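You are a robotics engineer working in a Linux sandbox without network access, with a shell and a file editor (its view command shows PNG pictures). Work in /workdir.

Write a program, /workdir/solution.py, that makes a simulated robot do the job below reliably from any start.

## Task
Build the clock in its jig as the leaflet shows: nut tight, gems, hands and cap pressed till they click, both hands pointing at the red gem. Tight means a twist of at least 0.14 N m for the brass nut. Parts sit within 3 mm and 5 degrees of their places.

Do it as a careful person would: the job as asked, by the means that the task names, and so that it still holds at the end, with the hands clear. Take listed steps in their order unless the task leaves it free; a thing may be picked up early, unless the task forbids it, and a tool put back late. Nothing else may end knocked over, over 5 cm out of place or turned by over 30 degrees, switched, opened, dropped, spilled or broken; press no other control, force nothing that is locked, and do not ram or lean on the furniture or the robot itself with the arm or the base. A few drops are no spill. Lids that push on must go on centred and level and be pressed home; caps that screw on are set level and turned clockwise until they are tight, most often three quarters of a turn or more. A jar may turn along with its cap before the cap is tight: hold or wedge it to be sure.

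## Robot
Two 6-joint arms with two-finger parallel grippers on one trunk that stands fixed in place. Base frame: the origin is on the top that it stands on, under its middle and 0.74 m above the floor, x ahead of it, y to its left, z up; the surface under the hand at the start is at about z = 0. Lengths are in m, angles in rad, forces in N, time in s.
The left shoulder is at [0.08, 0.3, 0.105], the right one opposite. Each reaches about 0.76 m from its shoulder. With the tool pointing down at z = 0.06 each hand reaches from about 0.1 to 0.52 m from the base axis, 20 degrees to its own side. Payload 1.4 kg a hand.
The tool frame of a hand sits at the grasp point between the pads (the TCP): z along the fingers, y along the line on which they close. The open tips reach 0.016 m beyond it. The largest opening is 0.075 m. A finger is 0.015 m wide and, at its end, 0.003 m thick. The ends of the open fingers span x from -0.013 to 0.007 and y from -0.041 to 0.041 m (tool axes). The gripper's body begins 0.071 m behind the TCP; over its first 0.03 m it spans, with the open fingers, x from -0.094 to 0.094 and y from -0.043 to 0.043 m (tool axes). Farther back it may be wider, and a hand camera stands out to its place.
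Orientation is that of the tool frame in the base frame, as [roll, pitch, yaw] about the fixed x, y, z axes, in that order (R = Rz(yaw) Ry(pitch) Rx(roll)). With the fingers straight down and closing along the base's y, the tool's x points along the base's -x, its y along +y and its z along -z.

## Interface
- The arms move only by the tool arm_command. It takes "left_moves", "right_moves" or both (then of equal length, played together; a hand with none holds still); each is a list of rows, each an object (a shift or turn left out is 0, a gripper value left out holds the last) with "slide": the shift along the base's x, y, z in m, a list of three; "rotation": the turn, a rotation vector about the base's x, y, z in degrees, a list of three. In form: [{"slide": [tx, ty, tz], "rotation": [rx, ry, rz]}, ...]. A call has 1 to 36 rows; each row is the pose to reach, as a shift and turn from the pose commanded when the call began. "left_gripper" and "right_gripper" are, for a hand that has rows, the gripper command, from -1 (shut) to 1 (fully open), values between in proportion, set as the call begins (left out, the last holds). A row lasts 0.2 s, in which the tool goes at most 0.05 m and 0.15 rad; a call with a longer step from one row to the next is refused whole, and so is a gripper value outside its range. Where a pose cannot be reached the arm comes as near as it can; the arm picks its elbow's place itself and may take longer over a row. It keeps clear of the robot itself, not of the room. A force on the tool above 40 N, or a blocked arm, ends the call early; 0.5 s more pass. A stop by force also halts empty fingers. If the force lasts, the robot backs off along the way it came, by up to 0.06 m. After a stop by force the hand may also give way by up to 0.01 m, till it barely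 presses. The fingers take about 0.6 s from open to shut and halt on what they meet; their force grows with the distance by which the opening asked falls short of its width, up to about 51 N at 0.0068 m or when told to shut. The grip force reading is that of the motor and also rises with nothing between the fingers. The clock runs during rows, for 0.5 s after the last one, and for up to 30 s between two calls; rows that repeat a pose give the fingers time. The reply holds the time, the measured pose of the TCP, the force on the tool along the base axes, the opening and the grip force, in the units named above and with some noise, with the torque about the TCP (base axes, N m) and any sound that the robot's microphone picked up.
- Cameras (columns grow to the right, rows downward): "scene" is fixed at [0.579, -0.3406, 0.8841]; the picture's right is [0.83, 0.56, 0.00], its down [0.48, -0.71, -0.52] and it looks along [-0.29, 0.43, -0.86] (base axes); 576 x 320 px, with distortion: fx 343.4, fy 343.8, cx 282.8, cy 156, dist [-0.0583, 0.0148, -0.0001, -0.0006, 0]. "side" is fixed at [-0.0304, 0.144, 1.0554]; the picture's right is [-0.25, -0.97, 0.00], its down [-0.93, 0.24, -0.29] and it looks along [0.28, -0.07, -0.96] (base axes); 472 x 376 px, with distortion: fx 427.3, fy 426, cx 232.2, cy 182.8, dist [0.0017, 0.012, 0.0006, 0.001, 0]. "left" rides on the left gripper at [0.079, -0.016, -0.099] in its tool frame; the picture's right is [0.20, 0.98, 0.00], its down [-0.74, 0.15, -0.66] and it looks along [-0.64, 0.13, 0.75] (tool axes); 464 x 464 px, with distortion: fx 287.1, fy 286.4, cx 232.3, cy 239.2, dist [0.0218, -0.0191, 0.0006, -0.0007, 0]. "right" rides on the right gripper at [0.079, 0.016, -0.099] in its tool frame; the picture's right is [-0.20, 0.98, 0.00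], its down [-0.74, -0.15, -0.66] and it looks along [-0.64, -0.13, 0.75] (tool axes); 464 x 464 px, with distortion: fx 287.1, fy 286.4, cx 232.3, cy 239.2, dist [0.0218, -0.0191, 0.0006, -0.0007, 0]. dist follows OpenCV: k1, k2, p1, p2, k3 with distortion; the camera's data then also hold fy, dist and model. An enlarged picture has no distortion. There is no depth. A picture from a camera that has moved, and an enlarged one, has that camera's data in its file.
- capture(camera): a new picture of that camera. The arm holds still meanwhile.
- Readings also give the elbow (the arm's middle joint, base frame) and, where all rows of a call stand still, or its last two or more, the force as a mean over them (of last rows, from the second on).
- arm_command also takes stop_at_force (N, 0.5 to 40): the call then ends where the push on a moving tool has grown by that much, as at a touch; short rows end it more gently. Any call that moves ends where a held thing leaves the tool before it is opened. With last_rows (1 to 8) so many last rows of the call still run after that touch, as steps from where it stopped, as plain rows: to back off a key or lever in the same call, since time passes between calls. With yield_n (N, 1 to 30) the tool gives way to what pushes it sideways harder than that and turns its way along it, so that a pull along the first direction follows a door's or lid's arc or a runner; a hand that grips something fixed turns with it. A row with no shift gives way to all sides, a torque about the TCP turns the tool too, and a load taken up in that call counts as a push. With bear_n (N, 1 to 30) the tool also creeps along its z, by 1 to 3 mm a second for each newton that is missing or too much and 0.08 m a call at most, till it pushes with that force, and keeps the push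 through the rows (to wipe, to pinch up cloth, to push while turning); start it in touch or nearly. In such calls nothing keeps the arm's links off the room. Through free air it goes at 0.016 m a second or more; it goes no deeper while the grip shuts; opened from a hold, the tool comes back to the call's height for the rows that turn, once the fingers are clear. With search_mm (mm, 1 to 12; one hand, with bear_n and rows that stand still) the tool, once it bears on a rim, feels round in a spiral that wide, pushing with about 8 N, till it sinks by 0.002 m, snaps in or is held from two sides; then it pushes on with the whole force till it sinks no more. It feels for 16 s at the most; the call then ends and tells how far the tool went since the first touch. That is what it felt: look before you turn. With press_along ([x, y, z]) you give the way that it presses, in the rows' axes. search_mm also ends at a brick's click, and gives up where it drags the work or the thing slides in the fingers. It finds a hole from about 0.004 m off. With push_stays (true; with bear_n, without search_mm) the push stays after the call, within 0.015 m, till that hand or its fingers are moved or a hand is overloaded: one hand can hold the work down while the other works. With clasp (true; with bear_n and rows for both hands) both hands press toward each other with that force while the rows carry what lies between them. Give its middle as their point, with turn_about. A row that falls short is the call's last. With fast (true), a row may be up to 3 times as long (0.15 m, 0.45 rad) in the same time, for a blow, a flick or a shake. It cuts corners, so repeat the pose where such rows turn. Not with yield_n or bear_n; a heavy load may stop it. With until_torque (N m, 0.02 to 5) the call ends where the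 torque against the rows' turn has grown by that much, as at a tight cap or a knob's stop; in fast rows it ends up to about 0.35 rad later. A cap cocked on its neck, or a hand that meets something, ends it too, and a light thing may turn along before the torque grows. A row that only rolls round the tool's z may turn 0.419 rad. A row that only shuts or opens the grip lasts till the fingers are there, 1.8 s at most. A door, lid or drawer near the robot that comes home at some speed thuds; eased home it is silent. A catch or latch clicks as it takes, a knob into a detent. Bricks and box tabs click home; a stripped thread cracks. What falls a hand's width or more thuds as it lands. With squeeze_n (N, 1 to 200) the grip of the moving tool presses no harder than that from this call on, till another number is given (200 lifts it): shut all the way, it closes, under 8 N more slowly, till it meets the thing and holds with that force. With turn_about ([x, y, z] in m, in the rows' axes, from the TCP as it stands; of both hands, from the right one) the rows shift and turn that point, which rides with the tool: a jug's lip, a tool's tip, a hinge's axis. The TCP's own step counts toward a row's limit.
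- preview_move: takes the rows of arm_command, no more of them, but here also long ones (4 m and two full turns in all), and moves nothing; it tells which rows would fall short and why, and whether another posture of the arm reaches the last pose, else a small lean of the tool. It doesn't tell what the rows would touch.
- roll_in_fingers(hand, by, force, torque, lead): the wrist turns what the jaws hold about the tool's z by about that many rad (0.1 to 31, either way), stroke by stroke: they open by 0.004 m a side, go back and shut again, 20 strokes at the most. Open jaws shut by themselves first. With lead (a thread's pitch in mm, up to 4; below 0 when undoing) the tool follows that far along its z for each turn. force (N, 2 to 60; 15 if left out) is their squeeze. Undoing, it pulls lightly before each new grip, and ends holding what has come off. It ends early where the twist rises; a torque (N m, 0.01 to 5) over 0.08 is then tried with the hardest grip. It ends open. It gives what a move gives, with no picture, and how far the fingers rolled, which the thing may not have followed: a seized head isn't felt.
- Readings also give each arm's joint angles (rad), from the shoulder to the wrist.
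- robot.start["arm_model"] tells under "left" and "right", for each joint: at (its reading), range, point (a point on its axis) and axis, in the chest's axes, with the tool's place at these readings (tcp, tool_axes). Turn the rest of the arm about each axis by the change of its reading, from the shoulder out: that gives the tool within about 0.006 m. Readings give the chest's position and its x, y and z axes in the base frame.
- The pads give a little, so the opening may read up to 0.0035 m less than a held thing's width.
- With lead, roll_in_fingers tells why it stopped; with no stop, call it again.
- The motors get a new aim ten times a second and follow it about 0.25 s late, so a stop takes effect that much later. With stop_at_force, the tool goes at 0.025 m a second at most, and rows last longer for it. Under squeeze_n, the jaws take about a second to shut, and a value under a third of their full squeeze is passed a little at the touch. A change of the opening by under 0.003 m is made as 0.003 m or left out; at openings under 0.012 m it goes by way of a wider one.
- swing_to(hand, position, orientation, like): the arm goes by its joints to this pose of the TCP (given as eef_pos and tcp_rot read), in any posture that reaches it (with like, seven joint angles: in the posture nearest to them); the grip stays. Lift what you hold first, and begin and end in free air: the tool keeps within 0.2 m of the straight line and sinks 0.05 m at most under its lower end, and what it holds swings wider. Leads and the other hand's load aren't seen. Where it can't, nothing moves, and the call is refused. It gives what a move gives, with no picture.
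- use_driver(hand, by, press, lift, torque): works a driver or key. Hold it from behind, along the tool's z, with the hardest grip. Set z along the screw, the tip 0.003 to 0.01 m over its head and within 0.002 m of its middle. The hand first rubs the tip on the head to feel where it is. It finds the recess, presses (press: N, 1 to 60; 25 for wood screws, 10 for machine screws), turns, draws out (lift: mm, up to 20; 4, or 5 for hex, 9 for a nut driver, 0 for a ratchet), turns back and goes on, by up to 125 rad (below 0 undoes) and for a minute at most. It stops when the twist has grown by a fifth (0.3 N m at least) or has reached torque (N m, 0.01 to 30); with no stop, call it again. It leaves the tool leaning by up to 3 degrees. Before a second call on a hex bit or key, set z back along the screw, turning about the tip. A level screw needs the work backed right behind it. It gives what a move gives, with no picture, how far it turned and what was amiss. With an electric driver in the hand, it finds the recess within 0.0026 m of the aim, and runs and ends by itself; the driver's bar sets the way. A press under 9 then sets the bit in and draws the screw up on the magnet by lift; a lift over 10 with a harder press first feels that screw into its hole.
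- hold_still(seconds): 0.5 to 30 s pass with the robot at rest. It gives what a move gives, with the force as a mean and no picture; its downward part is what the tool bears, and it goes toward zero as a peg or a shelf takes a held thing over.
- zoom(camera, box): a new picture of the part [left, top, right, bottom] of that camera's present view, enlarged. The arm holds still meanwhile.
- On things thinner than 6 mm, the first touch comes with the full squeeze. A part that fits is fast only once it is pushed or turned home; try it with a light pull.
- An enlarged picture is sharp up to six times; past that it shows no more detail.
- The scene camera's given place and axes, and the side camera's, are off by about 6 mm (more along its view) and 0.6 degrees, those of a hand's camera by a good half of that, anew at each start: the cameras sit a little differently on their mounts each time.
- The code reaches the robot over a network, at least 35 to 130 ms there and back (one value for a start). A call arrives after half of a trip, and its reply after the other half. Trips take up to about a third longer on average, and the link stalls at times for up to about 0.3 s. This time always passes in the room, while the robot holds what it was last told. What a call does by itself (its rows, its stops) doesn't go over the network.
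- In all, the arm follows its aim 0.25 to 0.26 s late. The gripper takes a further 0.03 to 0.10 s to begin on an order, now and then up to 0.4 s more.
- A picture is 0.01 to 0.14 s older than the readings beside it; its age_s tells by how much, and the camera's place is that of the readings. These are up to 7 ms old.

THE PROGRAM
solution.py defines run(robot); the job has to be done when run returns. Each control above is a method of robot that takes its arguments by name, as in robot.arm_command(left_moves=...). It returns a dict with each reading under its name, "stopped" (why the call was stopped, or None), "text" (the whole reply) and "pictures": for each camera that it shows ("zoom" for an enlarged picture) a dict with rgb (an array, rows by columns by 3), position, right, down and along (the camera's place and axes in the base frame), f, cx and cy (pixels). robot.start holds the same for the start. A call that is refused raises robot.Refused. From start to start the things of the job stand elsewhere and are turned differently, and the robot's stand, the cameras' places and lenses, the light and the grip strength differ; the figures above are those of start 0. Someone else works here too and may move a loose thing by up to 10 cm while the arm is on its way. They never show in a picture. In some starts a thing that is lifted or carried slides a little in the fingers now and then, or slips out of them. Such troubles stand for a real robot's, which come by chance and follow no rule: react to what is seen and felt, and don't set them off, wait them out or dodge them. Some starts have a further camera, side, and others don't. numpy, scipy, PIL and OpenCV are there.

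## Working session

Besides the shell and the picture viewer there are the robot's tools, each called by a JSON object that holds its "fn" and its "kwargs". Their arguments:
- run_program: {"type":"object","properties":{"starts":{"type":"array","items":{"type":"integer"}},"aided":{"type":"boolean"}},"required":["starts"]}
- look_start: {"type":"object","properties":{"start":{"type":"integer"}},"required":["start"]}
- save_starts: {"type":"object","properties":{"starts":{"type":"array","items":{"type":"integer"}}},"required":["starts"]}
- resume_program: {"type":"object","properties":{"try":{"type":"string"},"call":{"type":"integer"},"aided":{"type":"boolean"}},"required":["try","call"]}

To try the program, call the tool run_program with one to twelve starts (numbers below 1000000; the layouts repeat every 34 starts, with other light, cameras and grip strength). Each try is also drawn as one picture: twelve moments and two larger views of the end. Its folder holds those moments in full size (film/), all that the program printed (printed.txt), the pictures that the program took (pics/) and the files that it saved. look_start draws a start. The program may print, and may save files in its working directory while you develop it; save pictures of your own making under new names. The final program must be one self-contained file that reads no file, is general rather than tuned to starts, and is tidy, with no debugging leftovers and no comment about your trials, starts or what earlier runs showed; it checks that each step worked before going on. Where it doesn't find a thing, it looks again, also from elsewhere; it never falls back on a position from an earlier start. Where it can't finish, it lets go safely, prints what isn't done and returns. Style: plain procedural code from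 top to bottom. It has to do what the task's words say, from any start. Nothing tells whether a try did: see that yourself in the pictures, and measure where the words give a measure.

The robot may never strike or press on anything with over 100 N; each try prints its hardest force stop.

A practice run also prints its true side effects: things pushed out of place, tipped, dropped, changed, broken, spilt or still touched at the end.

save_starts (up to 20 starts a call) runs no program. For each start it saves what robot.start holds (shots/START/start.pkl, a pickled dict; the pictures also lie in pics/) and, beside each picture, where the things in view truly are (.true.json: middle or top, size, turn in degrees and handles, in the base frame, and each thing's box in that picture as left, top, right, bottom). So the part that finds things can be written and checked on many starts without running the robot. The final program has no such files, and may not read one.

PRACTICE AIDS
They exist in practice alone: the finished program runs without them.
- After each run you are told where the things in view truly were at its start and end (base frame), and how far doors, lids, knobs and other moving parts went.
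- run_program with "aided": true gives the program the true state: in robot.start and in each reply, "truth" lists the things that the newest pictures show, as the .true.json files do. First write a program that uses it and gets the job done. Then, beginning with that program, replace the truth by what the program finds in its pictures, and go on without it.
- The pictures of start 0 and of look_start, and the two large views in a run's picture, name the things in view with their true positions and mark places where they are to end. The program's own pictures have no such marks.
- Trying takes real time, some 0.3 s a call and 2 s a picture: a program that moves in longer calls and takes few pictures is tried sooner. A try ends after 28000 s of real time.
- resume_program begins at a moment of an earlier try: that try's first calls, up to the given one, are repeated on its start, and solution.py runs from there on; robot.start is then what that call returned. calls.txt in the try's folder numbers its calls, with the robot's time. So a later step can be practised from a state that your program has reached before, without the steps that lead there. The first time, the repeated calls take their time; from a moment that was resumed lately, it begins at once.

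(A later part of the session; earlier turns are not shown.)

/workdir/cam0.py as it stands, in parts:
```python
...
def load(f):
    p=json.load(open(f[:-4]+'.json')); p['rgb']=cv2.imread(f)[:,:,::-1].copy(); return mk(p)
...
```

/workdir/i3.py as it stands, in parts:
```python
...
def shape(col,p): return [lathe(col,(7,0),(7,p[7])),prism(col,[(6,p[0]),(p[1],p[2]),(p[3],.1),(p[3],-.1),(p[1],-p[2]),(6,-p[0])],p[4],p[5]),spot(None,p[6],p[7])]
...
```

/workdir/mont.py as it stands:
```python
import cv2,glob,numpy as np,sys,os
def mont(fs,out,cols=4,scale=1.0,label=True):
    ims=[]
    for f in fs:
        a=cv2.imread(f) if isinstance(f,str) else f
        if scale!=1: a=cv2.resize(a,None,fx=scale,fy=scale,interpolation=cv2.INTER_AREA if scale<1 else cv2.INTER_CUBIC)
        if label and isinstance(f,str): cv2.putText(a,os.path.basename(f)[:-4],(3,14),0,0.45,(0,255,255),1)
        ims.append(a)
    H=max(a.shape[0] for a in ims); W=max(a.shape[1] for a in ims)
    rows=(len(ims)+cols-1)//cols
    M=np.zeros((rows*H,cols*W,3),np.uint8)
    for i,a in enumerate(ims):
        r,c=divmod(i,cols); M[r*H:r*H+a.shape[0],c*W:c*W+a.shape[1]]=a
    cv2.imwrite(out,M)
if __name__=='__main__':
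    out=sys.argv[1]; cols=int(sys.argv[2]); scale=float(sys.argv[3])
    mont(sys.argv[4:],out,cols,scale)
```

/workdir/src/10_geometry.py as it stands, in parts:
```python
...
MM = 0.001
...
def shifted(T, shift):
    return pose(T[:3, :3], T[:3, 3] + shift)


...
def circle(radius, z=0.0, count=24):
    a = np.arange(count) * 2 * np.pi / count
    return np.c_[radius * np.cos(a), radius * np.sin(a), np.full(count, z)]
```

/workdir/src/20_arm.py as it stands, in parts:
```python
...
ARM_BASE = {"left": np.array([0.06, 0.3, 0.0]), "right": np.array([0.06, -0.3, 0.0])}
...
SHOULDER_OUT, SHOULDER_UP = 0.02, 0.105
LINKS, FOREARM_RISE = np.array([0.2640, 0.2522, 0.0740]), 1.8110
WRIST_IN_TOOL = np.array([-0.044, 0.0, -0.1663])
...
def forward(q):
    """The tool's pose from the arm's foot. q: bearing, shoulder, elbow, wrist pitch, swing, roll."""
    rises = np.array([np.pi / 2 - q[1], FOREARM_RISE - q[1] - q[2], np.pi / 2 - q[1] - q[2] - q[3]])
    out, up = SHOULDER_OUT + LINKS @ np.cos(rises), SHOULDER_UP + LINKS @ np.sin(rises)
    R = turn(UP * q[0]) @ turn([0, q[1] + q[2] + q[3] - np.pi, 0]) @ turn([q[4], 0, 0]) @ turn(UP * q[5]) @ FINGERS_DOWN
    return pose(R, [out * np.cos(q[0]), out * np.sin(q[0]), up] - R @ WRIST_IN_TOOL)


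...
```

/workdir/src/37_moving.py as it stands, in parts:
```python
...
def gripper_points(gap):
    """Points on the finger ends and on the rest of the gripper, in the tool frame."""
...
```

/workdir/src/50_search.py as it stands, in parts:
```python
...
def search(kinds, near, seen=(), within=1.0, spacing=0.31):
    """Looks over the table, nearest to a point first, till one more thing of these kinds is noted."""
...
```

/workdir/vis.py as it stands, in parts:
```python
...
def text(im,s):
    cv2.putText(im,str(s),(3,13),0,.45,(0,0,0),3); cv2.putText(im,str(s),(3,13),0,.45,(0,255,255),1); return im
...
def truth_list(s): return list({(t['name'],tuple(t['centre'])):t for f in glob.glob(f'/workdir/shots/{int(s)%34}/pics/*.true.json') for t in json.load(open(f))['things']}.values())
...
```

```bash
cd /workdir && cat src/75_dial* dev.py mk.sh exp1.py
```

```text
# ---------------------------------------------------------------- the dial: pinched at its rim by the left hand, watched by the right

RIM_GAP, RIM_BITE, RIM_CLEAR = 0.022, 0.011, -0.014


def rim_grasp(angle, slant, pitch, bite=RIM_BITE):
    """A pose of the tool in the dial's frame: at this angle round the rim, slanted from the radius and pitched down, camera up."""
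    R = turn(UP * (angle + slant + np.pi)) @ turn([0, pitch, 0]) @ np.array([[0.0, 0, 1], [-1, 0, 0], [0, -1, 0]])
    return pose(R, turn(UP * angle) @ [DIAL_RADIUS - bite, 0, 2 * MM] - 0.014 * R[:, 2])


def ways_to_pinch(D, slant, angles, pitches, gap, heights, lift):
    """For the dial at D: the costs, angles and pitches of the grasps that can be reached, left, and lifted."""
    ways = []
    for angle in np.array(angles) * DEG:
        for pitch in np.array(pitches) * DEG:
            poses = [D @ rim_grasp(angle, slant, pitch, bite) for bite in (RIM_BITE, RIM_CLEAR)]
            room = min(joints_for("left", shifted(T, height * UP))[1] for T in poses for height in (0, lift))
            if room > 0.04 and all(clearance(heights, placed(T, gripper_points(gap)[1])) > 2 * MM for T in poses):
                ways.append((4 * max(0.22 - room, 0) + pitch, angle, pitch))
    return ways


def plan_dial(dial, seat):
    """How to pinch the dial where it lies and at its seat, so that little is left to turn."""
    heights, plans = height_map([thing for thing in things if thing is not dial], 4 * MM), []
    for slant in np.arange(-20, 71, 10) * DEG:
        picks = ways_to_pinch(dial.T, slant, range(0, 360, 5), (16, 20, 24), RIM_GAP, heights, 0.06)
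        sets = ways_to_pinch(shifted(seat, 4 * MM * UP), slant, range(60, 300, 5), (6, 8, 10, 13), 0.012, heights, 0.06)
        plans += [(pick[0] + 2 * put[0] + 0.15 * abs(slant) + 0.3 * abs(wrap(pick[1] - put[1])) + 0.3 * abs(np.sin(2 * put[1])), slant, pick[1:], put[1:])
                  for pick in picks for put in sets]
    if not plans:
        raise Trouble("the dial lies where it cannot be gripped")
    return min(plans)[1:]


def watch(kind, T, reach, turns=(-6, -3, 0, 3, 6)):
    """Where the right camera shows the base or the dial, which is about at T."""
    view, slack = close_up("right", T[:3, 3], 0.135), [4 * DEG] * 3 + [0.01] * 3
    starts = [T @ level((0, 0, 0), a * DEG) for a in turns]
    ranked = match(view, SHAPES[kind], starts, grid([reach, reach, 0], reach / 4) @ view.T[:3, :3].T, reach / 4)
    found = max((fit([view], SHAPES[kind], start, slack, 4 * MM) for start in (T, ranked[0][1], ranked[1][1])), key=lambda found: found.quality)
    righted = twelve_o_clock(view, found.T) if kind == "dial" else None
    if righted is not None:
        found = fit([view], SHAPES[kind], righted, slack, 2 * MM)
    log("watch", kind, found.quality, found.T, dm(difference(found.T, T)), righted is not None)
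    if found.quality < 0.25:
        raise Trouble(f"the {kind} is not where it should be")
    return found.T


def post_watcher(seat):
    """Sets the right camera to watch the seat."""
    T = viewpoint("right", seat[:3, 3], room_around(things + [Record(kind="dial", T=shifted(seat, 0.1 * UP))]), 0.33)
    if T is None:
        raise Trouble("there is no place from which to watch the jig")
    park("left")
    travel("right", T)


def pinch_dial(seat):
    """Takes the dial up. Returns how it is held, with the grasps in which it was taken and is to be laid on the seat."""
    set_gap("left", RIM_GAP)
    for _ in range(3):
        dial = the("dial")
        slant, (angle, pitch), (last_angle, last_pitch) = plan_dial(dial, seat)
        log("dial plan", slant / DEG, angle / DEG, pitch / DEG, last_angle / DEG, last_pitch / DEG)
        before = rim_grasp(angle, slant, pitch, RIM_CLEAR)
        travel("left", shifted(dial.T @ before, 0.05 * UP))
        try:
            check_host("left", dial, 0.28)
        except Trouble:
            look_for(dial, 1.0)
            post_watcher(seat)
            continue
        follow("left", [dial.T @ before], 0.012)
        settle("left", dial.T @ before, 1.5 * MM, 2 * MM)
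        check_host("left", dial)
        settle("left", dial.T @ rim_grasp(angle, slant, pitch), 1.2 * MM, 1.5 * MM)
        set_gap("left", 0.0, 12)
        follow("left", [shifted(dial.T @ rim_grasp(angle, slant, pitch), 0.07 * UP)], 0.008)
        set_gap("left", 0.0)
        log("dial gap", gap_of("left") / MM)
        if gap_of("left") > 0.7 * MM:
            note("pedestal", flat_at(dial.T, 0))
            return Record(hand="left", thing=dial, inside=inverse(rim_grasp(angle, slant, 0)),
                          first=(dial.T, angle, slant, pitch), last=(seat, last_angle, slant, last_pitch))
        set_gap("left", RIM_GAP)
    raise Trouble("the dial could not be gripped")


def dial_over(held, place, height):
    """The pose of the tool that holds the dial's middle this high over the place."""
    R = (place[0] @ rim_grasp(*place[1:]))[:3, :3]
    return pose(R, place[0][:3, 3] + height * UP - R @ held.inside[:3, 3])


def release_dial(held, place):
    """Lets the dial down on its far edge, opens, follows its near edge down and draws away."""
    follow("left", [dial_over(held, place, 0.010)], 0.004)
    held.thing.T = level(place[0][:3, 3], yaw_of(tool("left") @ held.inside))
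    set_gap("left", 0.010)
    under, clear = (shifted(place[0] @ rim_grasp(*place[1:], bite), 4 * MM * UP) for bite in (RIM_BITE, RIM_CLEAR))
    follow("left", [under], 0.005)
    follow("left", [clear, shifted(clear, 0.06 * UP)], 0.008)


def lay_dial(seat, correction):
    """Lowers the dial over the movement's thread, turned as it comes. Where that fails it goes back to where it lay."""
    held = pinch_dial(seat)
    try:
        travel("left", dial_over(held, held.last, 0.055), held)
        for height in (0.045, 0.042, 0.028, 0.018):
            held.thing.T = correction @ watch("dial", inverse(correction) @ tool("left") @ held.inside, 0.012)
            held.inside = inverse(tool("left")) @ held.thing.T
            log("dial off", placed(inverse(seat), held.thing.T[:3, 3]) / MM, tilt_of(held.thing.T) / DEG)
            settle("left", dial_over(held, held.last, height), 0.8 * MM, 2 * MM)
    except Trouble:
        follow("left", [dial_over(held, held.last, 0.06)], 0.008)
        travel("left", dial_over(held, held.first, 0.07), held)
        settle("left", dial_over(held, held.first, 0.035), 2 * MM, 2 * MM)
        release_dial(held, held.first)
        raise
    release_dial(held, held.last)


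def turn_dial(seat, correction):
    """Strokes the dial's rim with the shut fingers till the peg drops into its hole."""
    dial, ended = the("dial"), None

    def at_rim(angle, radius, height=-4 * MM):
        return seat @ level((0, 0, 0), angle) @ pose(hand_turn(-np.pi / 2), [radius, 0, height + 0.016])

    set_gap("left", 0.0)
    for _ in range(12):
        dial.T = correction @ watch("dial", inverse(correction) @ flat_at(dial.T, seat[2, 3] + 2 * MM), 0.008, range(-15, 15, 3))
        lies = inverse(seat) @ dial.T
        log("dial lies", lies)
        if np.linalg.norm(lies[:3, 3]) > 9 * MM:
            raise Trouble("the dial is not on the movement's thread")
        if abs(yaw_of(lies)) < 3.5 * DEG and tilt_of(lies) + lies[2, 3] / PEG_RADIUS < 3.3 * DEG:
            rise("left", 0.04)
            dial.T, dial.fixed = seat.copy(), True
            return
        sweep = -np.sign(yaw_of(lies)) * min(1.1 * abs(yaw_of(lies)) + 6 * DEG, 56 * DEG)
        arc = np.pi / 2 + sweep * np.linspace(-0.5, 0.5, 4 + int(abs(sweep) / (4 * DEG)))
        if ended is None:
            travel("left", at_rim(arc[0], 0.112, 0.03))
        else:
            follow("left", [at_rim(a, 0.112) for a in np.linspace(ended, arc[0], 4)])
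        settle("left", at_rim(arc[0], 0.110), 2 * MM, 1.5 * MM)
        follow("left", [at_rim(a, 0.104) for a in [arc[0]] * 5 + list(arc)], bear_n=3, press_along=[0, -1, 0])
        log("stroked", inverse(seat) @ tool("left"), reading["left_contact_force"])
        ended = arc[-1]
        follow("left", [at_rim(ended, 0.112)], 0.006)
        dial.T = dial.T @ level((0, 0, 0), np.sign(sweep) * min(0.9 * abs(sweep), abs(yaw_of(lies))))
    raise Trouble("the dial does not drop onto its peg")


def fit_dial():
    seat = the("base").T @ level(BASE_TOP * UP)
    post_watcher(seat)
    correction = the("base").T @ inverse(watch("base", the("base").T, 0.012))
    for _ in range(3):
        try:
            if np.linalg.norm((the("dial").T - seat)[:3, 3]) > 9 * MM:
                lay_dial(seat, correction)
                checkpoint("dial on")
            return turn_dial(seat, correction)
        except Trouble as trouble:
            print(f"dial: {trouble}")
            log("TROUBLE", "dial", trouble)
            rise("left", 0.03)
    raise Trouble("the dial could not be set in")
import pickle, time, base64, zlib, traceback
LOG=open('log.txt','w'); REC=open('rec.pkl','wb'); CALLS=[0]; T0=time.time(); T1=[]
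def fmt(x):
    if isinstance(x,np.ndarray): return np.round(x,1).tolist() if x.ndim==1 else where(x)
    return round(float(x),2) if isinstance(x,(float,np.floating)) else x
def where(T): return '(%.1f %.1f %.1f y%.1f t%.1f)'%(*T[:3,3]/MM,yaw_of(T)/DEG,tilt_of(T)/DEG)
def log(*a): print('[%d %ds]'%(CALLS[0],time.time()-T0),*[fmt(x) for x in a],file=LOG,flush=True)
def dm(d): return 'r%s s%s'%(np.round(d[:3]/DEG,1).tolist(),np.round(d[3:]/MM,1).tolist())
def slim(r): return {**r,'pictures':{k:{**p,'rgb':None} for k,p in r.get('pictures',{}).items()}}
plain_call=call
def call(control,**a):
    if CALLS[0]==0 and REC.tell()==0: pickle.dump(robot.start,REC)
    CALLS[0]+=1
    if not T1: T1.append(time.time())
    if time.time()-T1[0]>globals().get('LIMIT',4200): log('TIMEOUT'); raise SystemError('out of real time')
    try: r=plain_call(control,**a)
    except Trouble as e:
        pickle.dump((control,a,str(e)),REC); REC.flush(); log('REFUSED',e); raise
    pickle.dump((control,a,slim(r)),REC); REC.flush()
    extra={k:v for k,v in r.items() if 'cx and cy' not in k and not k.startswith(HANDS+('chest',)) and k not in('text','clock','pictures','truth','arm_model','taken') and v is not None}
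    for k in r:
        if 'out of reach' in k: extra[k[:20]]=str(r[k])[-70:]
    if extra: log('  >',control,{k:v for k,v in a.items() if 'moves' not in k},extra)
    return r
STATE=('things','fixes','arm_error','mount_error','mount_given','table_colour','opening','lenses','reading','read_pose','trim','holding','fallen','NAME')
NAME={}
def checkpoint(name):
    log('CHECKPOINT',name); NAME['n']=name if name!='resumed' else NAME.get('n'); pickle.dump({k:globals()[k] for k in STATE},open('state_%d.pkl'%CALLS[0],'wb'))
def resume(r):
    global robot
    robot=r; log('start keys',[k for k in r.start if not k.startswith(HANDS)],r.start.get('clock'))
    st=pickle.loads(zlib.decompress(base64.b64decode(BLOB)))
    key=min(st,key=lambda k:abs(k-r.start.get('clock',k))); s=st[key]
    for k,v in s.items(): globals()[k]=v
    for t in things: t.tried=getattr(t,'tried',[])
    take_readings(r.start); checkpoint('resumed')
def go_on(r):
    resume(r); todo=list(JOB); the('base').fixed=True
    for t in things:
        if t.fixed and t.kind in todo: todo.remove(t.kind)
    try:
        if NAME.get('n')=='nut on': tighten_nut(); checkpoint('nut')
        while todo and todo[0] not in globals().get('UNTIL',()):
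            if todo[0] not in globals().get('SKIP',()): do(todo[0]); checkpoint(todo[0])
            todo.pop(0)
    except Trouble as e: log('STOPPED',e); print('stopped',e)
    clear_hands(); print('not done',todo)
#!/bin/bash
# mk.sh [experiment]: concatenates the sources into solution.py
cd /workdir
if [ -n "$1" ]; then cat src/*.py dev.py "$@" > solution.py; else cat src/*.py > solution.py; fi
python3 -m py_compile solution.py
import random
LIMIT=2300
def sample_previews(hand,rnd,count):
    sgn=1 if hand=='left' else -1; out=[]
    park(partner(hand))
    for centre_,b0,r0 in ((ARM_BASE[hand],-20,.24),(np.zeros(3),-65,.26),(ARM_BASE[partner(hand)],-75,.40)):
        T0=pose(hand_turn(sgn*b0*DEG,(25 if r0>.3 else 3)*DEG),placed(level(ARM_BASE[hand],sgn*b0*DEG),[r0,0,.15]))
        try: travel(hand,T0)
        except Trouble as e: log('T',e)
        set_gap(hand,.03)
        P0=read_pose[hand].copy(); q0=motor_angles(hand,P0); n=0
        for _ in range(count*60):
            a=rnd.uniform(-130,130)*DEG; p=centre_+rnd.uniform(.06,.24)*np.array([np.cos(a),np.sin(a),0])+rnd.uniform(.02,.1)*UP
            T=pose(hand_turn(bearing_of(hand,p)+rnd.uniform(-130,130)*DEG,rnd.uniform(-40,40)*DEG),p)
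            q,st=backward(shifted(T,-ARM_BASE[hand]))
            if min(np.min(q-JOINT_LOW),np.min(JOINT_HIGH-q),st)<.03: continue
            Q=[q0+(q-q0)*s for s in (.2,.4,.55,.7,.8,.88,.94,1)]
            rows=[difference(shifted(forward(x),ARM_BASE[hand]),P0) for x in Q]
            try: r=robot.preview_move(**{hand+'_moves':[{'rotation':(d[:3]/DEG).tolist(),'slide':d[3:].tolist()} for d in rows]})
            except robot.Refused as e: log('refused',str(e)[:100]); n+=1; continue
            out.append((hand,Q,r['text'][:300],motor_angles(partner(hand),read_pose[partner(hand)]))); n+=1
            if n>=count: break
    return out
def gem_truth(p):
    r=REC_LAST[0]
    g=[t for t in r.get('truth',[]) if 'gem' in t['name']]
    t=min(g,key=lambda t:np.linalg.norm((np.array(t['centre'])-p)[:2]),default=None)
    return t and {k:v for k,v in t.items() if k not in('size','box','name')}
REC_LAST=[None]; call2=call
def call(control,**a):
    r=call2(control,**a); REC_LAST[0]=r; return r
WANT=[0]
def plan(thing,step):
    room=room_around(all_but(thing)); best=None
    for i,p in enumerate(ways_to_pick(thing,room)):
        p.total=p.cost-abs(p.lean)+3*abs(p.lean-WANT[0])*(tilt_of(thing.T)<.8); p.direct=False
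        if best is None or p.total<best.total: best=p
        if i>250: break
    return best
def lay_test(held,rnd):
    hand,thing=held.hand,held.thing; room=room_around(all_but(thing)); ways=[]
    want=rnd.choice([12,20,30,40,48])*DEG; method=rnd.choice('ABCD')
    for spot in free_spots(thing)[:3]:
        for heading in bearing_of(hand,spot)+np.arange(-60,61,30)*DEG:
            for lean in np.arange(-30,31,5)*DEG:
                R=hand_turn(heading,lean)@held.inside[:3,:3]
                T=by_waist(thing.kind,R,spot+UP*waist_height(thing.kind,R,0.))@inverse(held.inside)
                c=5*abs(tilt_of(R)-want)+strain(hand,T,HOVER,.03)+.15*rnd.random()
                if c<np.inf: ways.append((c,lean,T))
    c,lean,T=next(w for w in sorted(ways,key=lambda w:w[0]) if fits(room,shifted(w[2],2*MM*UP),open_gap(thing.kind)))
    reach_for(hand,shifted(T,HOVER*UP)); check_grip(held)
    lowest=min(clearance(room.fine,placed(T,pts)) for pts in (placed(held.inside,corners_of(thing.kind)),gripper_points(width_of(thing.kind))[0]))
    settle(hand,shifted(T,((6 if method=='C' else 1)*MM-lowest)*UP),4*MM,1*MM)
    if method=='D': press(hand,2,rows=6)
    if method=='B': set_gap(hand,0.,2); set_gap(hand,0.,1)
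    G=tool(hand)@held.inside; thing.T=G; holding[hand]=None; f=reading[hand+'_contact_force']
    set_gap(hand,open_gap(thing.kind),1 if method=='B' else 200)
    close_up(hand,centre(thing),.04); t1=gem_truth(centre(thing))
    rise(hand,HOVER); ok=inspect(hand,thing)
    rel=np.arctan2(held.inside[0,2],-held.inside[2,2])/DEG
    log('RESULT',method,hand,'lean',lean/DEG,'rel',rel,'at',G,'F',f,'OK' if ok else 'LOST',thing.T,'truth',t1)
    return ok
def run(r):
    global robot
    robot=r; take_readings(r.start); rnd=random.Random(int(abs(r.start['left_eef_pos'][0]*1e6+r.start['right_eef_pos'][1]*1e5)))
    try:
        survey(); checkpoint('survey'); print('things',len(things))
        hand=rnd.choice(HANDS); pickle.dump(sample_previews(hand,rnd,110),open('pre.pkl','wb')); log('previews done')
    except Trouble as e: log('STOPPED',e); return
    current=None; fails=0
    while time.time()-T1[0]<1750 and fails<8:
        try:
            WANT[0]=rnd.choice([-30,-20,-10,0,10,20,30])*DEG
            if current is None or not any(t is current for t in things):
                current=min(loose(*GEMS),key=lambda t:np.linalg.norm(t.T[:3,3]-[.22,0,0])+.1*len(t.tried))
            pick=plan(current,None)
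            if pick is None: forget(current); continue
            held=pick_up(current,pick,None)
            if not held: current.tried.append(pick); current=None; fails+=1; continue
            if not lay_test(held,rnd): forget(current); current=None
        except (Trouble,StopIteration) as e:
            log('TROUBLE',repr(e)); fails+=1; current=None
            for h in HANDS:
                if holding[h]: forget(holding[h].thing); holding[h]=None; set_gap(h,.03)
                try: rise(h,.02)
                except Trouble: pass
```

```bash
cd /workdir && cat r1.py; echo ------; cat r2.py; echo -----; cat r3.py; echo ----; cat vis.py; ls runs | tail -30; ls runs/032_start15 | head -20
```

```text
import re,glob,collections,numpy as np
rows=[]
for f in sorted(glob.glob('runs/032_*/log.txt')):
    for l in open(f):
        m=re.search(r'\[(\d+) .*RESULT (\w) (\w+) lean (\S+) rel (\S+) at \((.*?)\) F \[(.*?)\] (\w+) \((.*?)\) truth (.*)',l)
        if m:
            a=[float(x.lstrip('yt')) for x in m[6].split()]; b=[float(x.lstrip('yt')) for x in m[9].split()]; t=eval(m[10])
            d=np.hypot(t['centre'][0]*1000-a[0],t['centre'][1]*1000-a[1]) if t else 999
            rows.append((f[5:-8],int(m[1]),m[2],m[3],float(m[4]),float(m[5]),a[4],a[2],m[8],b[4],round(d),t and t['centre'][2]))
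print(len(rows))
for M in 'ABCD':
    for lo,hi in ((0,16),(16,25),(25,35),(35,44),(44,90)):
        k=[r for r in rows if r[2]==M and lo<=r[6]<hi]
        print(M,lo,hi,'n',len(k),'lost',sum(r[8]=='LOST' for r in k),'ends',sorted(round(r[9]) for r in k if r[8]=='OK'))
import pickle; pickle.dump(rows,open('r1.pkl','wb'))
------
import re,glob,collections,numpy as np
rows=[]
for f in sorted(glob.glob(sys.argv[1] if (sys:=__import__('sys')).argv[1:] else 'runs/032_*/log.txt')):
    for l in open(f):
        m=re.search(r'\[(\d+) .*RESULT (\w) (\w+) lean (\S+) rel (\S+) at \((.*?)\) F \[(.*?)\] (\w+) \((.*?)\) truth (.*)',l)
        if m:
            a=[float(x.lstrip('yt')) for x in m[6].split()]; b=[float(x.lstrip('yt')) for x in m[9].split()]; t=eval(m[10])
            d=np.hypot(t['centre'][0]*1000-a[0],t['centre'][1]*1000-a[1]) if t else 999; z=t['centre'][2]*1000 if t else 8
            odd=m[8]=='OK' and min(abs(b[4]-x) for x in (0,31,89,118,134,180))>7
            rows.append(dict(run=f[14:-8],n=int(m[1]),M=m[2],x=a[0],y=a[1],z0=a[2],tilt=a[4],ok=m[8]=='OK',end=b[4],d=d,z=z,odd=odd,bad=z<7.5 or d>32 or odd or m[8]!='OK',t=t))
if __name__=='__main__':
    print(rows[0]['t'])
    g=collections.defaultdict(list)
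    for r in rows: g[int(round(r['x']/25)*25),int(round(r['y']/25)*25)].append(r)
    for k in sorted(g):
        if len(g[k])>3: print(k,len(g[k]),'bad',sum(r['bad'] for r in g[k]),'sunk',sum(r['z']<7.5 for r in g[k]),end=' | ')
    print()
    for lo,hi in ((0,7),(7,16),(16,25),(25,29),(29,33),(33,38),(38,45),(45,60),(60,80),(80,100),(100,181)):
        k=[r for r in rows if lo<=r['tilt']<hi]
        print(lo,hi,'n',len(k),'bad',sum(r['bad'] for r in k),'sunk',sum(r['z']<7.5 for r in k),'far',sum(r['d']>32 for r in k),' not C: n',sum(r['M']!='C' for r in k),'bad',sum(r['bad'] for r in k if r['M']!='C'))
    print([(r['M'],round(r['tilt']),int(r['z']),round(r['end']) if r['ok'] else 'L') for r in rows if r['z']<7.5])
-----
from vis import *
import re
for s,n in ((15,118),(17,560),(28,271),(29,298),(29,527),(30,389),(4,431),(4,745),(7,643),(8,187),(8,429),(32,288)):
    run=f'032_start{s}'; R=state(run)
    for k in range(n-1,0,-1):
        c=R.calls[k-1]
        if c[0]=='zoom': break
    v=view_at(R,k); g=[t for t in c[2].get('truth',[]) if 'gem' in t['name'] and np.linalg.norm(np.array(t['centre'])-v.tool[:3,3])<.045]
    print(s,n,[(t['centre'],t['tilt'],t['foot_top_z']) for t in g])
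----
# offline helpers: from vis import *
import glob,pickle,sys,time
exec(''.join(open(f).read() for f in sorted(glob.glob('/workdir/src/*.py'))))
from mont import mont
np.set_printoptions(precision=2,suppress=True,linewidth=170)
def begin(start):
    take_readings(start)
    for h in HANDS:
        if h in start['pictures']:
            mount_given[h]=inverse(read_pose[h])@camera_pose(start['pictures'][h]); f=view_of(h,start['pictures'][h]); lenses[h]=Record(K=f.K,dist=f.dist,size=np.array(f.rgb.shape[1::-1]))
def draw(view,items,scale=1,crop=None,flip=True):
    im=cv2.resize(view.raw[:,:,::-1].astype(np.uint8),None,fx=scale,fy=scale,interpolation=cv2.INTER_CUBIC); allp=[]
    for shape,T in items:
        P,N,C=outline_of(view,shape,T,600); P=P[in_sight(view,P)]
        uv=(project(view,P)+.5)*scale-.5; allp.append(uv)
        for u in uv: cv2.circle(im,tuple(np.round(u*16).astype(int)),8,(0,255,0),-1,cv2.LINE_AA,4)
    if crop and allp and len(np.concatenate(allp)):
        a=np.concatenate(allp); c=(a.min(0)+a.max(0))/2; r=int(np.ptp(a,axis=0).max()/2*1.25+8)
        im=cv2.resize(cv2.getRectSubPix(im,(2*r,2*r),tuple(map(float,c))),(crop,crop),interpolation=cv2.INTER_AREA)
    return im[::-1,::-1].copy() if flip else im
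def text(im,s):
    cv2.putText(im,str(s),(3,13),0,.45,(0,0,0),3); cv2.putText(im,str(s),(3,13),0,.45,(0,255,255),1); return im
NAME={}
def log(*a): pass
def dm(d): return 'r%s s%s'%(np.round(d[:3]/DEG,1).tolist(),np.round(d[3:]/MM,1).tolist())
def where(T): return '(%.1f %.1f %.1f y%.1f t%.1f)'%(*T[:3,3]/MM,yaw_of(T)/DEG,tilt_of(T)/DEG)
from replay import Replay
def state(run,n=None):
    """loads the last checkpoint at or before call n; returns the Replay"""
    R=Replay(run); begin(R.start); fs=sorted((int(f.split('_')[-1][:-4]),f) for f in glob.glob(R.dir+'/state_*.pkl'))
    fs=[f for k,f in fs if n is None or k<=n]
    if fs:
        for k,v in pickle.load(open(fs[-1],'rb')).items():
            g=globals().get(k,{})
            if isinstance(g,list): g[:]=v
            else: g.update(v)
    return R
def view_at(R,n):
    for c in R.calls[max(n-12,0):n]:
        if isinstance(c[2],dict): take_readings(c[2])
    r=R.reply(n)
    return view_of(R.calls[n-1][1]['camera'],list(r['pictures'].values())[0])
def pictures_of(R): return [i+1 for i in sorted(R.pic)]
import json
def truth_list(s): return list({(t['name'],tuple(t['centre'])):t for f in glob.glob(f'/workdir/shots/{int(s)%34}/pics/*.true.json') for t in json.load(open(f))['things']}.values())
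def truth(s): return {t['name']:t for t in truth_list(s)}
030_start16
030_start2
030_start20
030_start3
030_start6
030_start9
031_start0
031_start1
031_start14
031_start16
031_start19
031_start2
031_start20
031_start25
031_start27
031_start3
031_start6
031_start9
032_start10
032_start12
032_start15
032_start17
032_start28
032_start29
032_start30
032_start31
032_start32
032_start4
032_start7
032_start8
calls.txt
film
film.png
log.txt
pics
pre.pkl
printed.txt
rec.pkl
solution.py
state_41.pkl
```

```bash
cd /workdir && python3 r2.py; python3 - <<'E'
import json,glob,collections,numpy as np
from vis import truth_list
n=collections.Counter()
for s in range(34):
    g=[t for t in truth_list(s) if 'gem' in t['name']]
    print(s,len(g),sorted((t.get('tilt'),round(t['centre'][2]*1000)) for t in g if t.get('tilt',0)>40 and t['centre'][2]<.03),end=' | ')
print(truth_list(3)[5])
E
```

```text
{'centre': [0.177, 0.016, 0.008], 'yaw': 71.0, 'tilt': 0, 'foot_top_z': [-0.001, 0.016]}
(125, 25) 11 bad 8 sunk 4 | (150, -25) 4 bad 4 sunk 4 | (150, 0) 6 bad 6 sunk 2 | (150, 25) 43 bad 26 sunk 7 | (150, 50) 13 bad 7 sunk 2 | (150, 75) 5 bad 2 sunk 1 | (175, -25) 47 bad 36 sunk 8 | (175, 25) 51 bad 30 sunk 15 | (175, 50) 8 bad 7 sunk 1 | (175, 75) 19 bad 13 sunk 3 | (200, -25) 31 bad 26 sunk 9 | (200, 25) 12 bad 12 sunk 1 | (200, 50) 47 bad 18 sunk 5 | (200, 75) 8 bad 2 sunk 1 | 
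0 7 n 0 bad 0 sunk 0 far 0  not C: n 0 bad 0
7 16 n 39 bad 29 sunk 10 far 19  not C: n 28 bad 20
16 25 n 34 bad 25 sunk 18 far 11  not C: n 26 bad 22
25 29 n 2 bad 1 sunk 0 far 1  not C: n 2 bad 1
29 33 n 56 bad 32 sunk 13 far 21  not C: n 45 bad 22
33 38 n 5 bad 4 sunk 1 far 3  not C: n 3 bad 2
38 45 n 41 bad 34 sunk 14 far 17  not C: n 28 bad 23
45 60 n 26 bad 20 sunk 7 far 13  not C: n 21 bad 16
60 80 n 47 bad 26 sunk 2 far 25  not C: n 30 bad 13
80 100 n 52 bad 24 sunk 1 far 22  not C: n 40 bad 18
100 181 n 23 bad 17 sunk 4 far 16  not C: n 16 bad 11
[('D', 22, 6, 'L'), ('C', 20, 6, 118), ('C', 11, 7, 2), ('A', 41, 7, 1), ('D', 43, -9, 17), ('B', 30, -9, 31), ('A', 29, 6, 'L'), ('C', 40, 7, 18), ('B', 20, -9, 'L'), ('A', 41, 7, 'L'), ('B', 50, 6, 'L'), ('D', 38, -9, 1), ('A', 30, 7, 18), ('C', 31, 7, 13), ('B', 41, 6, 136), ('C', 58, -9, 127), ('C', 30, 7, 1), ('D', 42, 6, 'L'), ('C', 30, 7, 1), ('B', 8, 6, 'L'), ('A', 147, -9, 'L'), ('D', 18, -9, 'L'), ('D', 46, 7, 1), ('B', 22, 6, 16), ('D', 33, 7, 2), ('A', 47, 7, 1), ('C', 40, -9, 'L'), ('D', 30, 7, 'L'), ('D', 39, 7, 1), ('B', 18, 6, 'L'), ('B', 20, 7, 0), ('A', 50, 7, 17), ('A', 20, 6, 'L'), ('A', 32, 7, 0), ('D', 10, -9, 2), ('A', 12, 6, 'L'), ('A', 41, 7, 'L'), ('A', 20, -9, 'L'), ('C', 45, 7, 'L'), ('A', 31, -9, 19), ('D', 32, -9, 30), ('D', 10, -8, 1), ('D', 41, 5, 'L'), ('C', 30, 6, 'L'), ('C', 13, -9, 'L'), ('C', 19, 7, 0), ('D', 11, 7, 0), ('C', 11, 7, 0), ('C', 19, 7, 0), ('D', 21, 5, 'L'), ('B', 41, 7, 12), ('D', 21, 5, 'L'), ('C', 12, 7, 1), ('A', 21, 7, 1), ('B', 20, 7, 2), ('D', 21, 7, 6), ('C', 40, 4, 'L'), ('A', 20, -9, 0), ('A', 31, -9, 31), ('C', 30, -9, 1), ('B', 20, -9, 1), ('B', 51, 4, 'L'), ('A', 8, 6, 'L'), ('D', 41, 7, 16), ('C', 81, -9, 180), ('D', 130, -9, 88), ('B', 74, -9, 90), ('C', 77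, -8, 142), ('C', 149, -9, 118), ('C', 111, -9, 127)]
0 8 [] | 1 8 [] | 2 8 [] | 3 8 [(90, 8)] | 4 8 [] | 5 9 [] | 6 8 [] | 7 8 [] | 8 8 [] | 9 8 [] | 10 8 [] | 11 8 [] | 12 8 [] | 13 8 [] | 14 8 [(134, 9), (180, 9)] | 15 8 [] | 16 8 [(90, 8), (118, 8)] | 17 8 [(116, 8)] | 18 8 [] | 19 8 [] | 20 8 [] | 21 8 [] | 22 8 [] | 23 8 [] | 24 8 [] | 25 8 [(90, 8), (90, 8), (119, 8)] | 26 8 [] | 27 8 [(90, 8)] | 28 8 [(180, 9)] | 29 8 [] | 30 8 [] | 31 8 [(90, 8)] | 32 9 [] | 33 8 [] | {'name': 'hour hand', 'centre': [0.489, 0.021, 0.022], 'size': [0.014, 0.049, 0.008], 'yaw': 178.0, 'tilt': 0, 'foot_top_z': [0.018, 0.026]}
```

```bash
cd /workdir && grep -h "RESULT" runs/032_start30/log.txt | sed -E "s/truth \{'centre': (\[[^]]*\]).*'tilt': ([0-9]+).*/T \1 \2/" | cut -c1-210 | head -30
```

```text
[70 363s] RESULT B right lean 10.0 rel -30.52 at (148.9 39.8 4.0 y54.2 t19.8) F [0.4, 0.3, 0.9] OK (148.9 38.1 4.0 y61.2 t0.2) T [0.149, 0.037, 0.007] 0
[88 389s] RESULT A right lean -20.0 rel -29.6 at (191.2 -35.1 7.0 y43.9 t49.6) F [0.1, -1.5, 0.2] OK (193.1 -36.0 4.2 y-75.9 t16.9) T [0.193, -0.037, 0.007] 0
[112 427s] RESULT D left lean 30.0 rel -18.86 at (149.3 38.5 5.5 y-36.1 t11.3) F [1.1, -0.5, -1.1] OK (150.0 38.4 4.0 y-8.2 t1.8) T [0.149, 0.041, 0.009] 0
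[132 450s] RESULT D left lean 0.0 rel -30.27 at (148.2 42.9 4.6 y34.1 t30.8) F [-1.9, 1.0, 1.4] OK (148.4 43.5 4.1 y-56.1 t29.0) T [0.151, 0.043, 0.008] 31
[153 477s] RESULT A left lean 10.0 rel -29.47 at (189.7 -28.8 5.3 y-52.4 t19.8) F [-0.7, 0.0, 1.7] LOST (189.7 -28.8 5.3 y-52.4 t19.8) T [0.19, -0.026, 0.006] 0
[174 524s] RESULT C left lean -30.0 rel -10.83 at (187.5 59.8 11.0 y70.4 t41.2) F [-1.6, 0.6, 1.2] LOST (187.5 59.8 11.0 y70.4 t41.2) T [0.24, 0.098, 0.008] 31
[194 574s] RESULT D left lean 30.0 rel 1.16 at (182.2 19.5 3.3 y-98.2 t31.5) F [-1.8, 1.4, 5.8] OK (181.1 19.4 4.1 y80.5 t30.9) T [0.18, 0.026, 0.008] 31
[222 617s] RESULT A left lean 30.0 rel 2.49 at (181.3 21.3 4.9 y108.3 t31.9) F [-0.5, 1.0, 1.2] OK (182.7 18.6 4.1 y-80.5 t0.2) T [0.181, 0.023, 0.007] 0
[244 654s] RESULT B left lean 20.0 rel 11.25 at (180.4 19.9 4.6 y14.0 t31.6) F [-1.2, 1.6, 0.5] OK (181.0 18.8 4.1 y118.1 t29.7) T [0.18, 0.025, 0.008] 31
[269 700s] RESULT D left lean 5.0 rel 38.82 at (180.6 17.4 4.9 y104.4 t43.8) F [0.0, -0.2, 3.9] OK (179.8 18.3 4.2 y116.8 t25.1) T [0.179, 0.022, 0.008] 31
[318 816s] RESULT D left lean 0.0 rel -10.45 at (189.2 62.3 4.4 y-51.7 t10.0) F [0.0, 0.9, 3.5] OK (189.6 62.1 4.0 y162.1 t1.9) T [0.197, -0.02, -0.009] 1
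[372 985s] RESULT A left lean 0.0 rel 10.94 at (189.9 59.6 5.5 y176.9 t10.8) F [-0.8, -0.5, 0.6] LOST (189.9 59.6 5.5 y176.9 t10.8) T [0.148, 0.037, 0.008] 90
```

```bash
cd /workdir && python3 - <<'E'
import cv2,numpy as np,glob
ims=[]
for s in (0,30,17,8):
    f=sorted(glob.glob(f'shots/{s}/pics/*scene.png'))[0]
    ims.append(cv2.resize(cv2.imread(f),None,fx=1.4,fy=1.4,interpolation=cv2.INTER_CUBIC))
h=min(i.shape[0] for i in ims); w=min(i.shape[1] for i in ims)
ims=[cv2.resize(i,(w,h)) for i in ims]
cv2.imwrite('v/a.png',np.vstack([np.hstack(ims[:2]),np.hstack(ims[2:])]))
E
```

```text
(no output)
```

View /workdir/v/a.png

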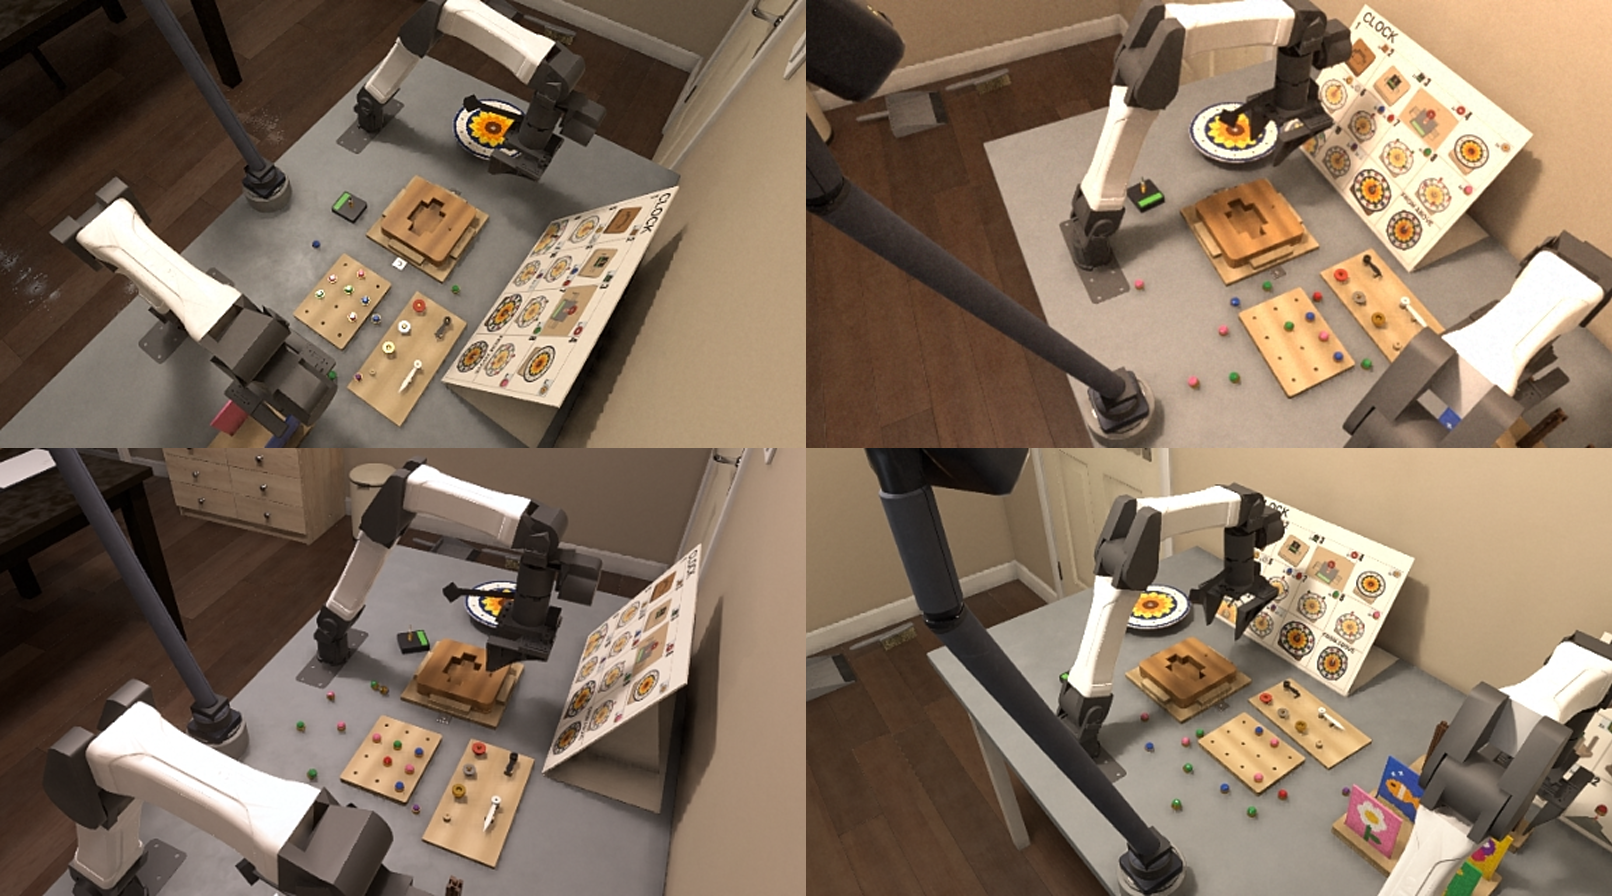

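```bash
cd /workdir && cat > q1.py <<'E'
import glob,pickle,re,collections
D=[]
for f in glob.glob('runs/032_*/pre.pkl'): D+=[(f[14:-8],)+x for x in pickle.load(open(f,'rb'))]
if __name__=='__main__':
    print(len(D)); c=collections.Counter(re.sub(r'[-\d.]+','#',x[3])[:230] for x in D)
    for k,n in c.most_common(14): print(n,repr(k))
    for k in ('meet','itself'): print([x[3] for x in D if k in x[3]][:2])
E
python3 q1.py
```

```text
3960
2500 'every row is in reach'
117 "right hand would fall short: row # (row #: the arm would meet the robot's body; short by # m and # rad; no clear posture reaches the last pose from here; it does with the tool turned by [#, #, #] rad about the base axes)"
116 "right hand would fall short: row #, #, # (row #: the arm would meet the robot's body; short by # m and # rad; no clear posture reaches the last pose from here)"
81 "right hand would fall short: row #, # (row #: the arm would meet the robot's body; short by # m and # rad; no clear posture reaches the last pose from here; it does with the tool turned by [#, #, #] rad about the base axes)"
81 "right hand would fall short: row #, #, #, # (row #: the arm would meet the robot's body; short by # m and # rad; no clear posture reaches the last pose from here)"
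76 "right hand would fall short: row #, #, #, # (row #: the arm would meet the robot's body; short by # m and # rad; no clear posture reaches the last pose from here; it does with the tool turned by [#, #, #] rad about the base axes)"
70 "right hand would fall short: row #, # (row #: the arm would meet the robot's body; short by # m and # rad; no clear posture reaches the last pose from here)"
62 "right hand would fall short: row #, #, # (row #: the arm would meet the robot's body; short by # m and # rad; no clear posture reaches the last pose from here; it does with the tool turned by [#, #, #] rad about the base axes)"
57 "right hand would fall short: row #, #, #, #, # (row #: the arm would meet the robot's body; short by # m and # rad; no clear posture reaches the last pose from here)"
56 "left hand would fall short: row # (row #: the arm would meet the robot's body; short by # m and # rad; no clear posture reaches the last pose from here; it does with the tool turned by [#, #, #] rad about the base axes)"
56 "left hand would fall short: row #, #, # (row #: the arm would meet the robot's body; short by # m and # rad; no clear posture reaches the last pose from here; it does with the tool turned by [#, #, #] rad about the base axes)"
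54 "right hand would fall short: row #, #, #, #, #, # (row #: the arm would meet the robot's body; short by # m and # rad; another posture of the arm reaches the last pose)"
53 "right hand would fall short: row #, #, #, #, # (row #: the arm would meet the robot's body; short by # m and # rad; another posture of the arm reaches the last pose)"
51 "left hand would fall short: row #, #, # (row #: the arm would meet the robot's body; short by # m and # rad; no clear posture reaches the last pose from here)"
["left hand would fall short: row 7, 8 (row 7: the arm would meet the robot's body; short by 0.009 m and 0.105 rad; no clear posture reaches the last pose from here; it does with the tool turned by [-0.297, 0.419, -0.105] rad about the base axes)", "left hand would fall short: row 7, 8 (row 7: the arm would meet the robot's body; short by 0.011 m and 0.157 rad; no clear posture reaches the last pose from here)"]
[]
```

```bash
cd /workdir && cat > q2.py <<'E'
from vis import *
from q1 import D
import re,collections
S=[]
for run,hand,Q,txt,pq in D:
    m=re.search(r'\(row (\d+): ([^;]*);',txt); k=int(m[1])-1 if m else 8; why=m[2] if m else ''
    for i in range(max(0,min(k,8)-3),min(k+1,8)): S.append((hand,Q[i],why if i==k else '',pq,txt if i==k else ''))
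print(len(S),collections.Counter(s[2] for s in S))
def frames(hand,q):
    T=shifted(forward(q),ARM_BASE[hand])
    rises=np.array([np.pi/2-q[1],FOREARM_RISE-q[1]-q[2],np.pi/2-q[1]-q[2]-q[3]])
    out=SHOULDER_OUT+np.r_[0,np.cumsum(LINKS*np.cos(rises))]; up=SHOULDER_UP+np.r_[0,np.cumsum(LINKS*np.sin(rises))]
    return T,ARM_BASE[hand]+np.c_[out*np.cos(q[0]),out*np.sin(q[0]),up]
F=[frames(s[0],s[1]) for s in S]
pickle.dump((S,F),open('q2.pkl','wb'))
TT=np.array([f[0] for f in F]); why=np.array([s[2] for s in S]); own=np.array([ARM_BASE[s[0]] for s in S]); oth=own*[1,-1,1]
P=np.concatenate(gripper_points(.03)); W=np.einsum('nij,pj->npi',TT[:,:3,:3],P)+TT[:,None,:3,3]
d={k:np.linalg.norm((W-c[:,None])[...,:2],axis=-1).min(1) for k,c in (('own',own),('col',own*0),('oth',oth))}
near=np.array(list(d))[np.argmin([np.linalg.norm((TT[:,:3,3]-c)[:,:2],axis=1) for c in (own,own*0,oth)],axis=0)]
for k in d:
    print(k)
    for lo in range(0,160,10):
        m=(near==k)&(d[k]>=lo*MM)&(d[k]<(lo+10)*MM); print('  ',lo,dict(collections.Counter(w[-12:] for w in why[m])))
E
python3 q2.py
```

```text
13178 Counter({'': 11718, "the arm would meet the robot's body": 1405, 'joint 6 at its end (1 is at the shoulder)': 42, 'the arm would meet the other arm': 13})
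own
   0 {"robot's body": 46, '': 85}
   10 {'': 137, "robot's body": 69}
   20 {'': 151, "robot's body": 39}
   30 {"robot's body": 54, '': 190}
   40 {'': 300, "robot's body": 82}
   50 {'': 372, "robot's body": 80}
   60 {'': 417, "robot's body": 27, 'he shoulder)': 2}
   70 {"robot's body": 25, '': 349, 'he shoulder)': 1}
   80 {'': 323, "robot's body": 17}
   90 {'': 276, "robot's body": 3, 'he shoulder)': 4}
   100 {'': 234, 'he shoulder)': 2, "robot's body": 3}
   110 {'': 223, "robot's body": 3, 'he shoulder)': 3}
   120 {'': 215, 'he shoulder)': 2}
   130 {'': 156, 'he shoulder)': 2}
   140 {'': 147, 'he shoulder)': 7}
   150 {'': 131, 'he shoulder)': 3}
col
   0 {"robot's body": 331, '': 366}
   10 {'': 458, "robot's body": 186}
   20 {'': 493, "robot's body": 45}
   30 {'': 545, "robot's body": 26}
   40 {'': 495, "robot's body": 27}
   50 {"robot's body": 29, '': 511}
   60 {'': 520, "robot's body": 14}
   70 {'': 467, "robot's body": 16, 'he shoulder)': 1}
   80 {'': 412, "robot's body": 20}
   90 {'': 401, "robot's body": 11, 'he shoulder)': 1}
   100 {'': 297, "robot's body": 8}
   110 {'': 164, "robot's body": 8}
   120 {'': 106}
   130 {'': 106, "robot's body": 2}
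   140 {'': 56}
   150 {'': 43}
oth
   0 {'he other arm': 1, '': 1, "robot's body": 2}
   10 {'': 13, 'he other arm': 7, "robot's body": 10}
   20 {'': 63, "robot's body": 16, 'he other arm': 3}
   30 {"robot's body": 31, '': 69, 'he other arm': 2}
   40 {'': 96, "robot's body": 34}
   50 {'': 174, "robot's body": 28}
   60 {'': 215, "robot's body": 25}
   70 {'': 269, "robot's body": 28}
   80 {'': 245, "robot's body": 25}
   90 {'': 253, "robot's body": 18}
   100 {'': 238, "robot's body": 13}
   110 {'': 182, "robot's body": 3}
   120 {'': 127}
   130 {'': 109}
   140 {'': 71, "robot's body": 1}
   150 {'': 39}
```

```bash
cd /workdir && cat > q3.py <<'E'
from vis import *
S,F=pickle.load(open('q2.pkl','rb'))
keep=[i for i,s in enumerate(S) if 'joint' not in s[2]]
S=[S[i] for i in keep]; F=[F[i] for i in keep]
TT=np.array([f[0] for f in F]); J=np.array([f[1] for f in F]); bad=np.array([s[2]!='' for s in S]); sg=np.array([[1,1 if s[0]=='left' else -1,1] for s in S])
pts={'tcp':[0,0,0],'body':[-.044,0,-.08],'wrist':WRIST_IN_TOOL,'cam':[.09,0,-.11],'heel':[-.094,0,-.07]}
X={k:(TT[:,:3,:3]@np.array(p)+TT[:,:3,3])*sg for k,p in pts.items()}; X['pitch']=J[:,2]*sg; X['elbow']=J[:,1]*sg
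ims=[]
for k in ('tcp','body','wrist','cam','pitch'):
    im=np.full((400,900,3),255,np.uint8)
    for b in (0,1):
        for p in X[k][bad==b]: cv2.circle(im,(int(450-p[1]*900),int(330-p[0]*900)),1,(0,0,255) if b else (190,190,190),-1)
    for c in ((0,0),(.06,.3),(.06,-.3)): cv2.circle(im,(int(450-c[1]*900),int(330-c[0]*900)),45,(0,0,0),1)
    ims.append(text(im,k))
ims.append(ims[0]*0)
cv2.imwrite('v/a.png',np.vstack([np.hstack(ims[i:i+2]) for i in (0,2,4)]))
E
python3 q3.py
```

```text
(no output)
```

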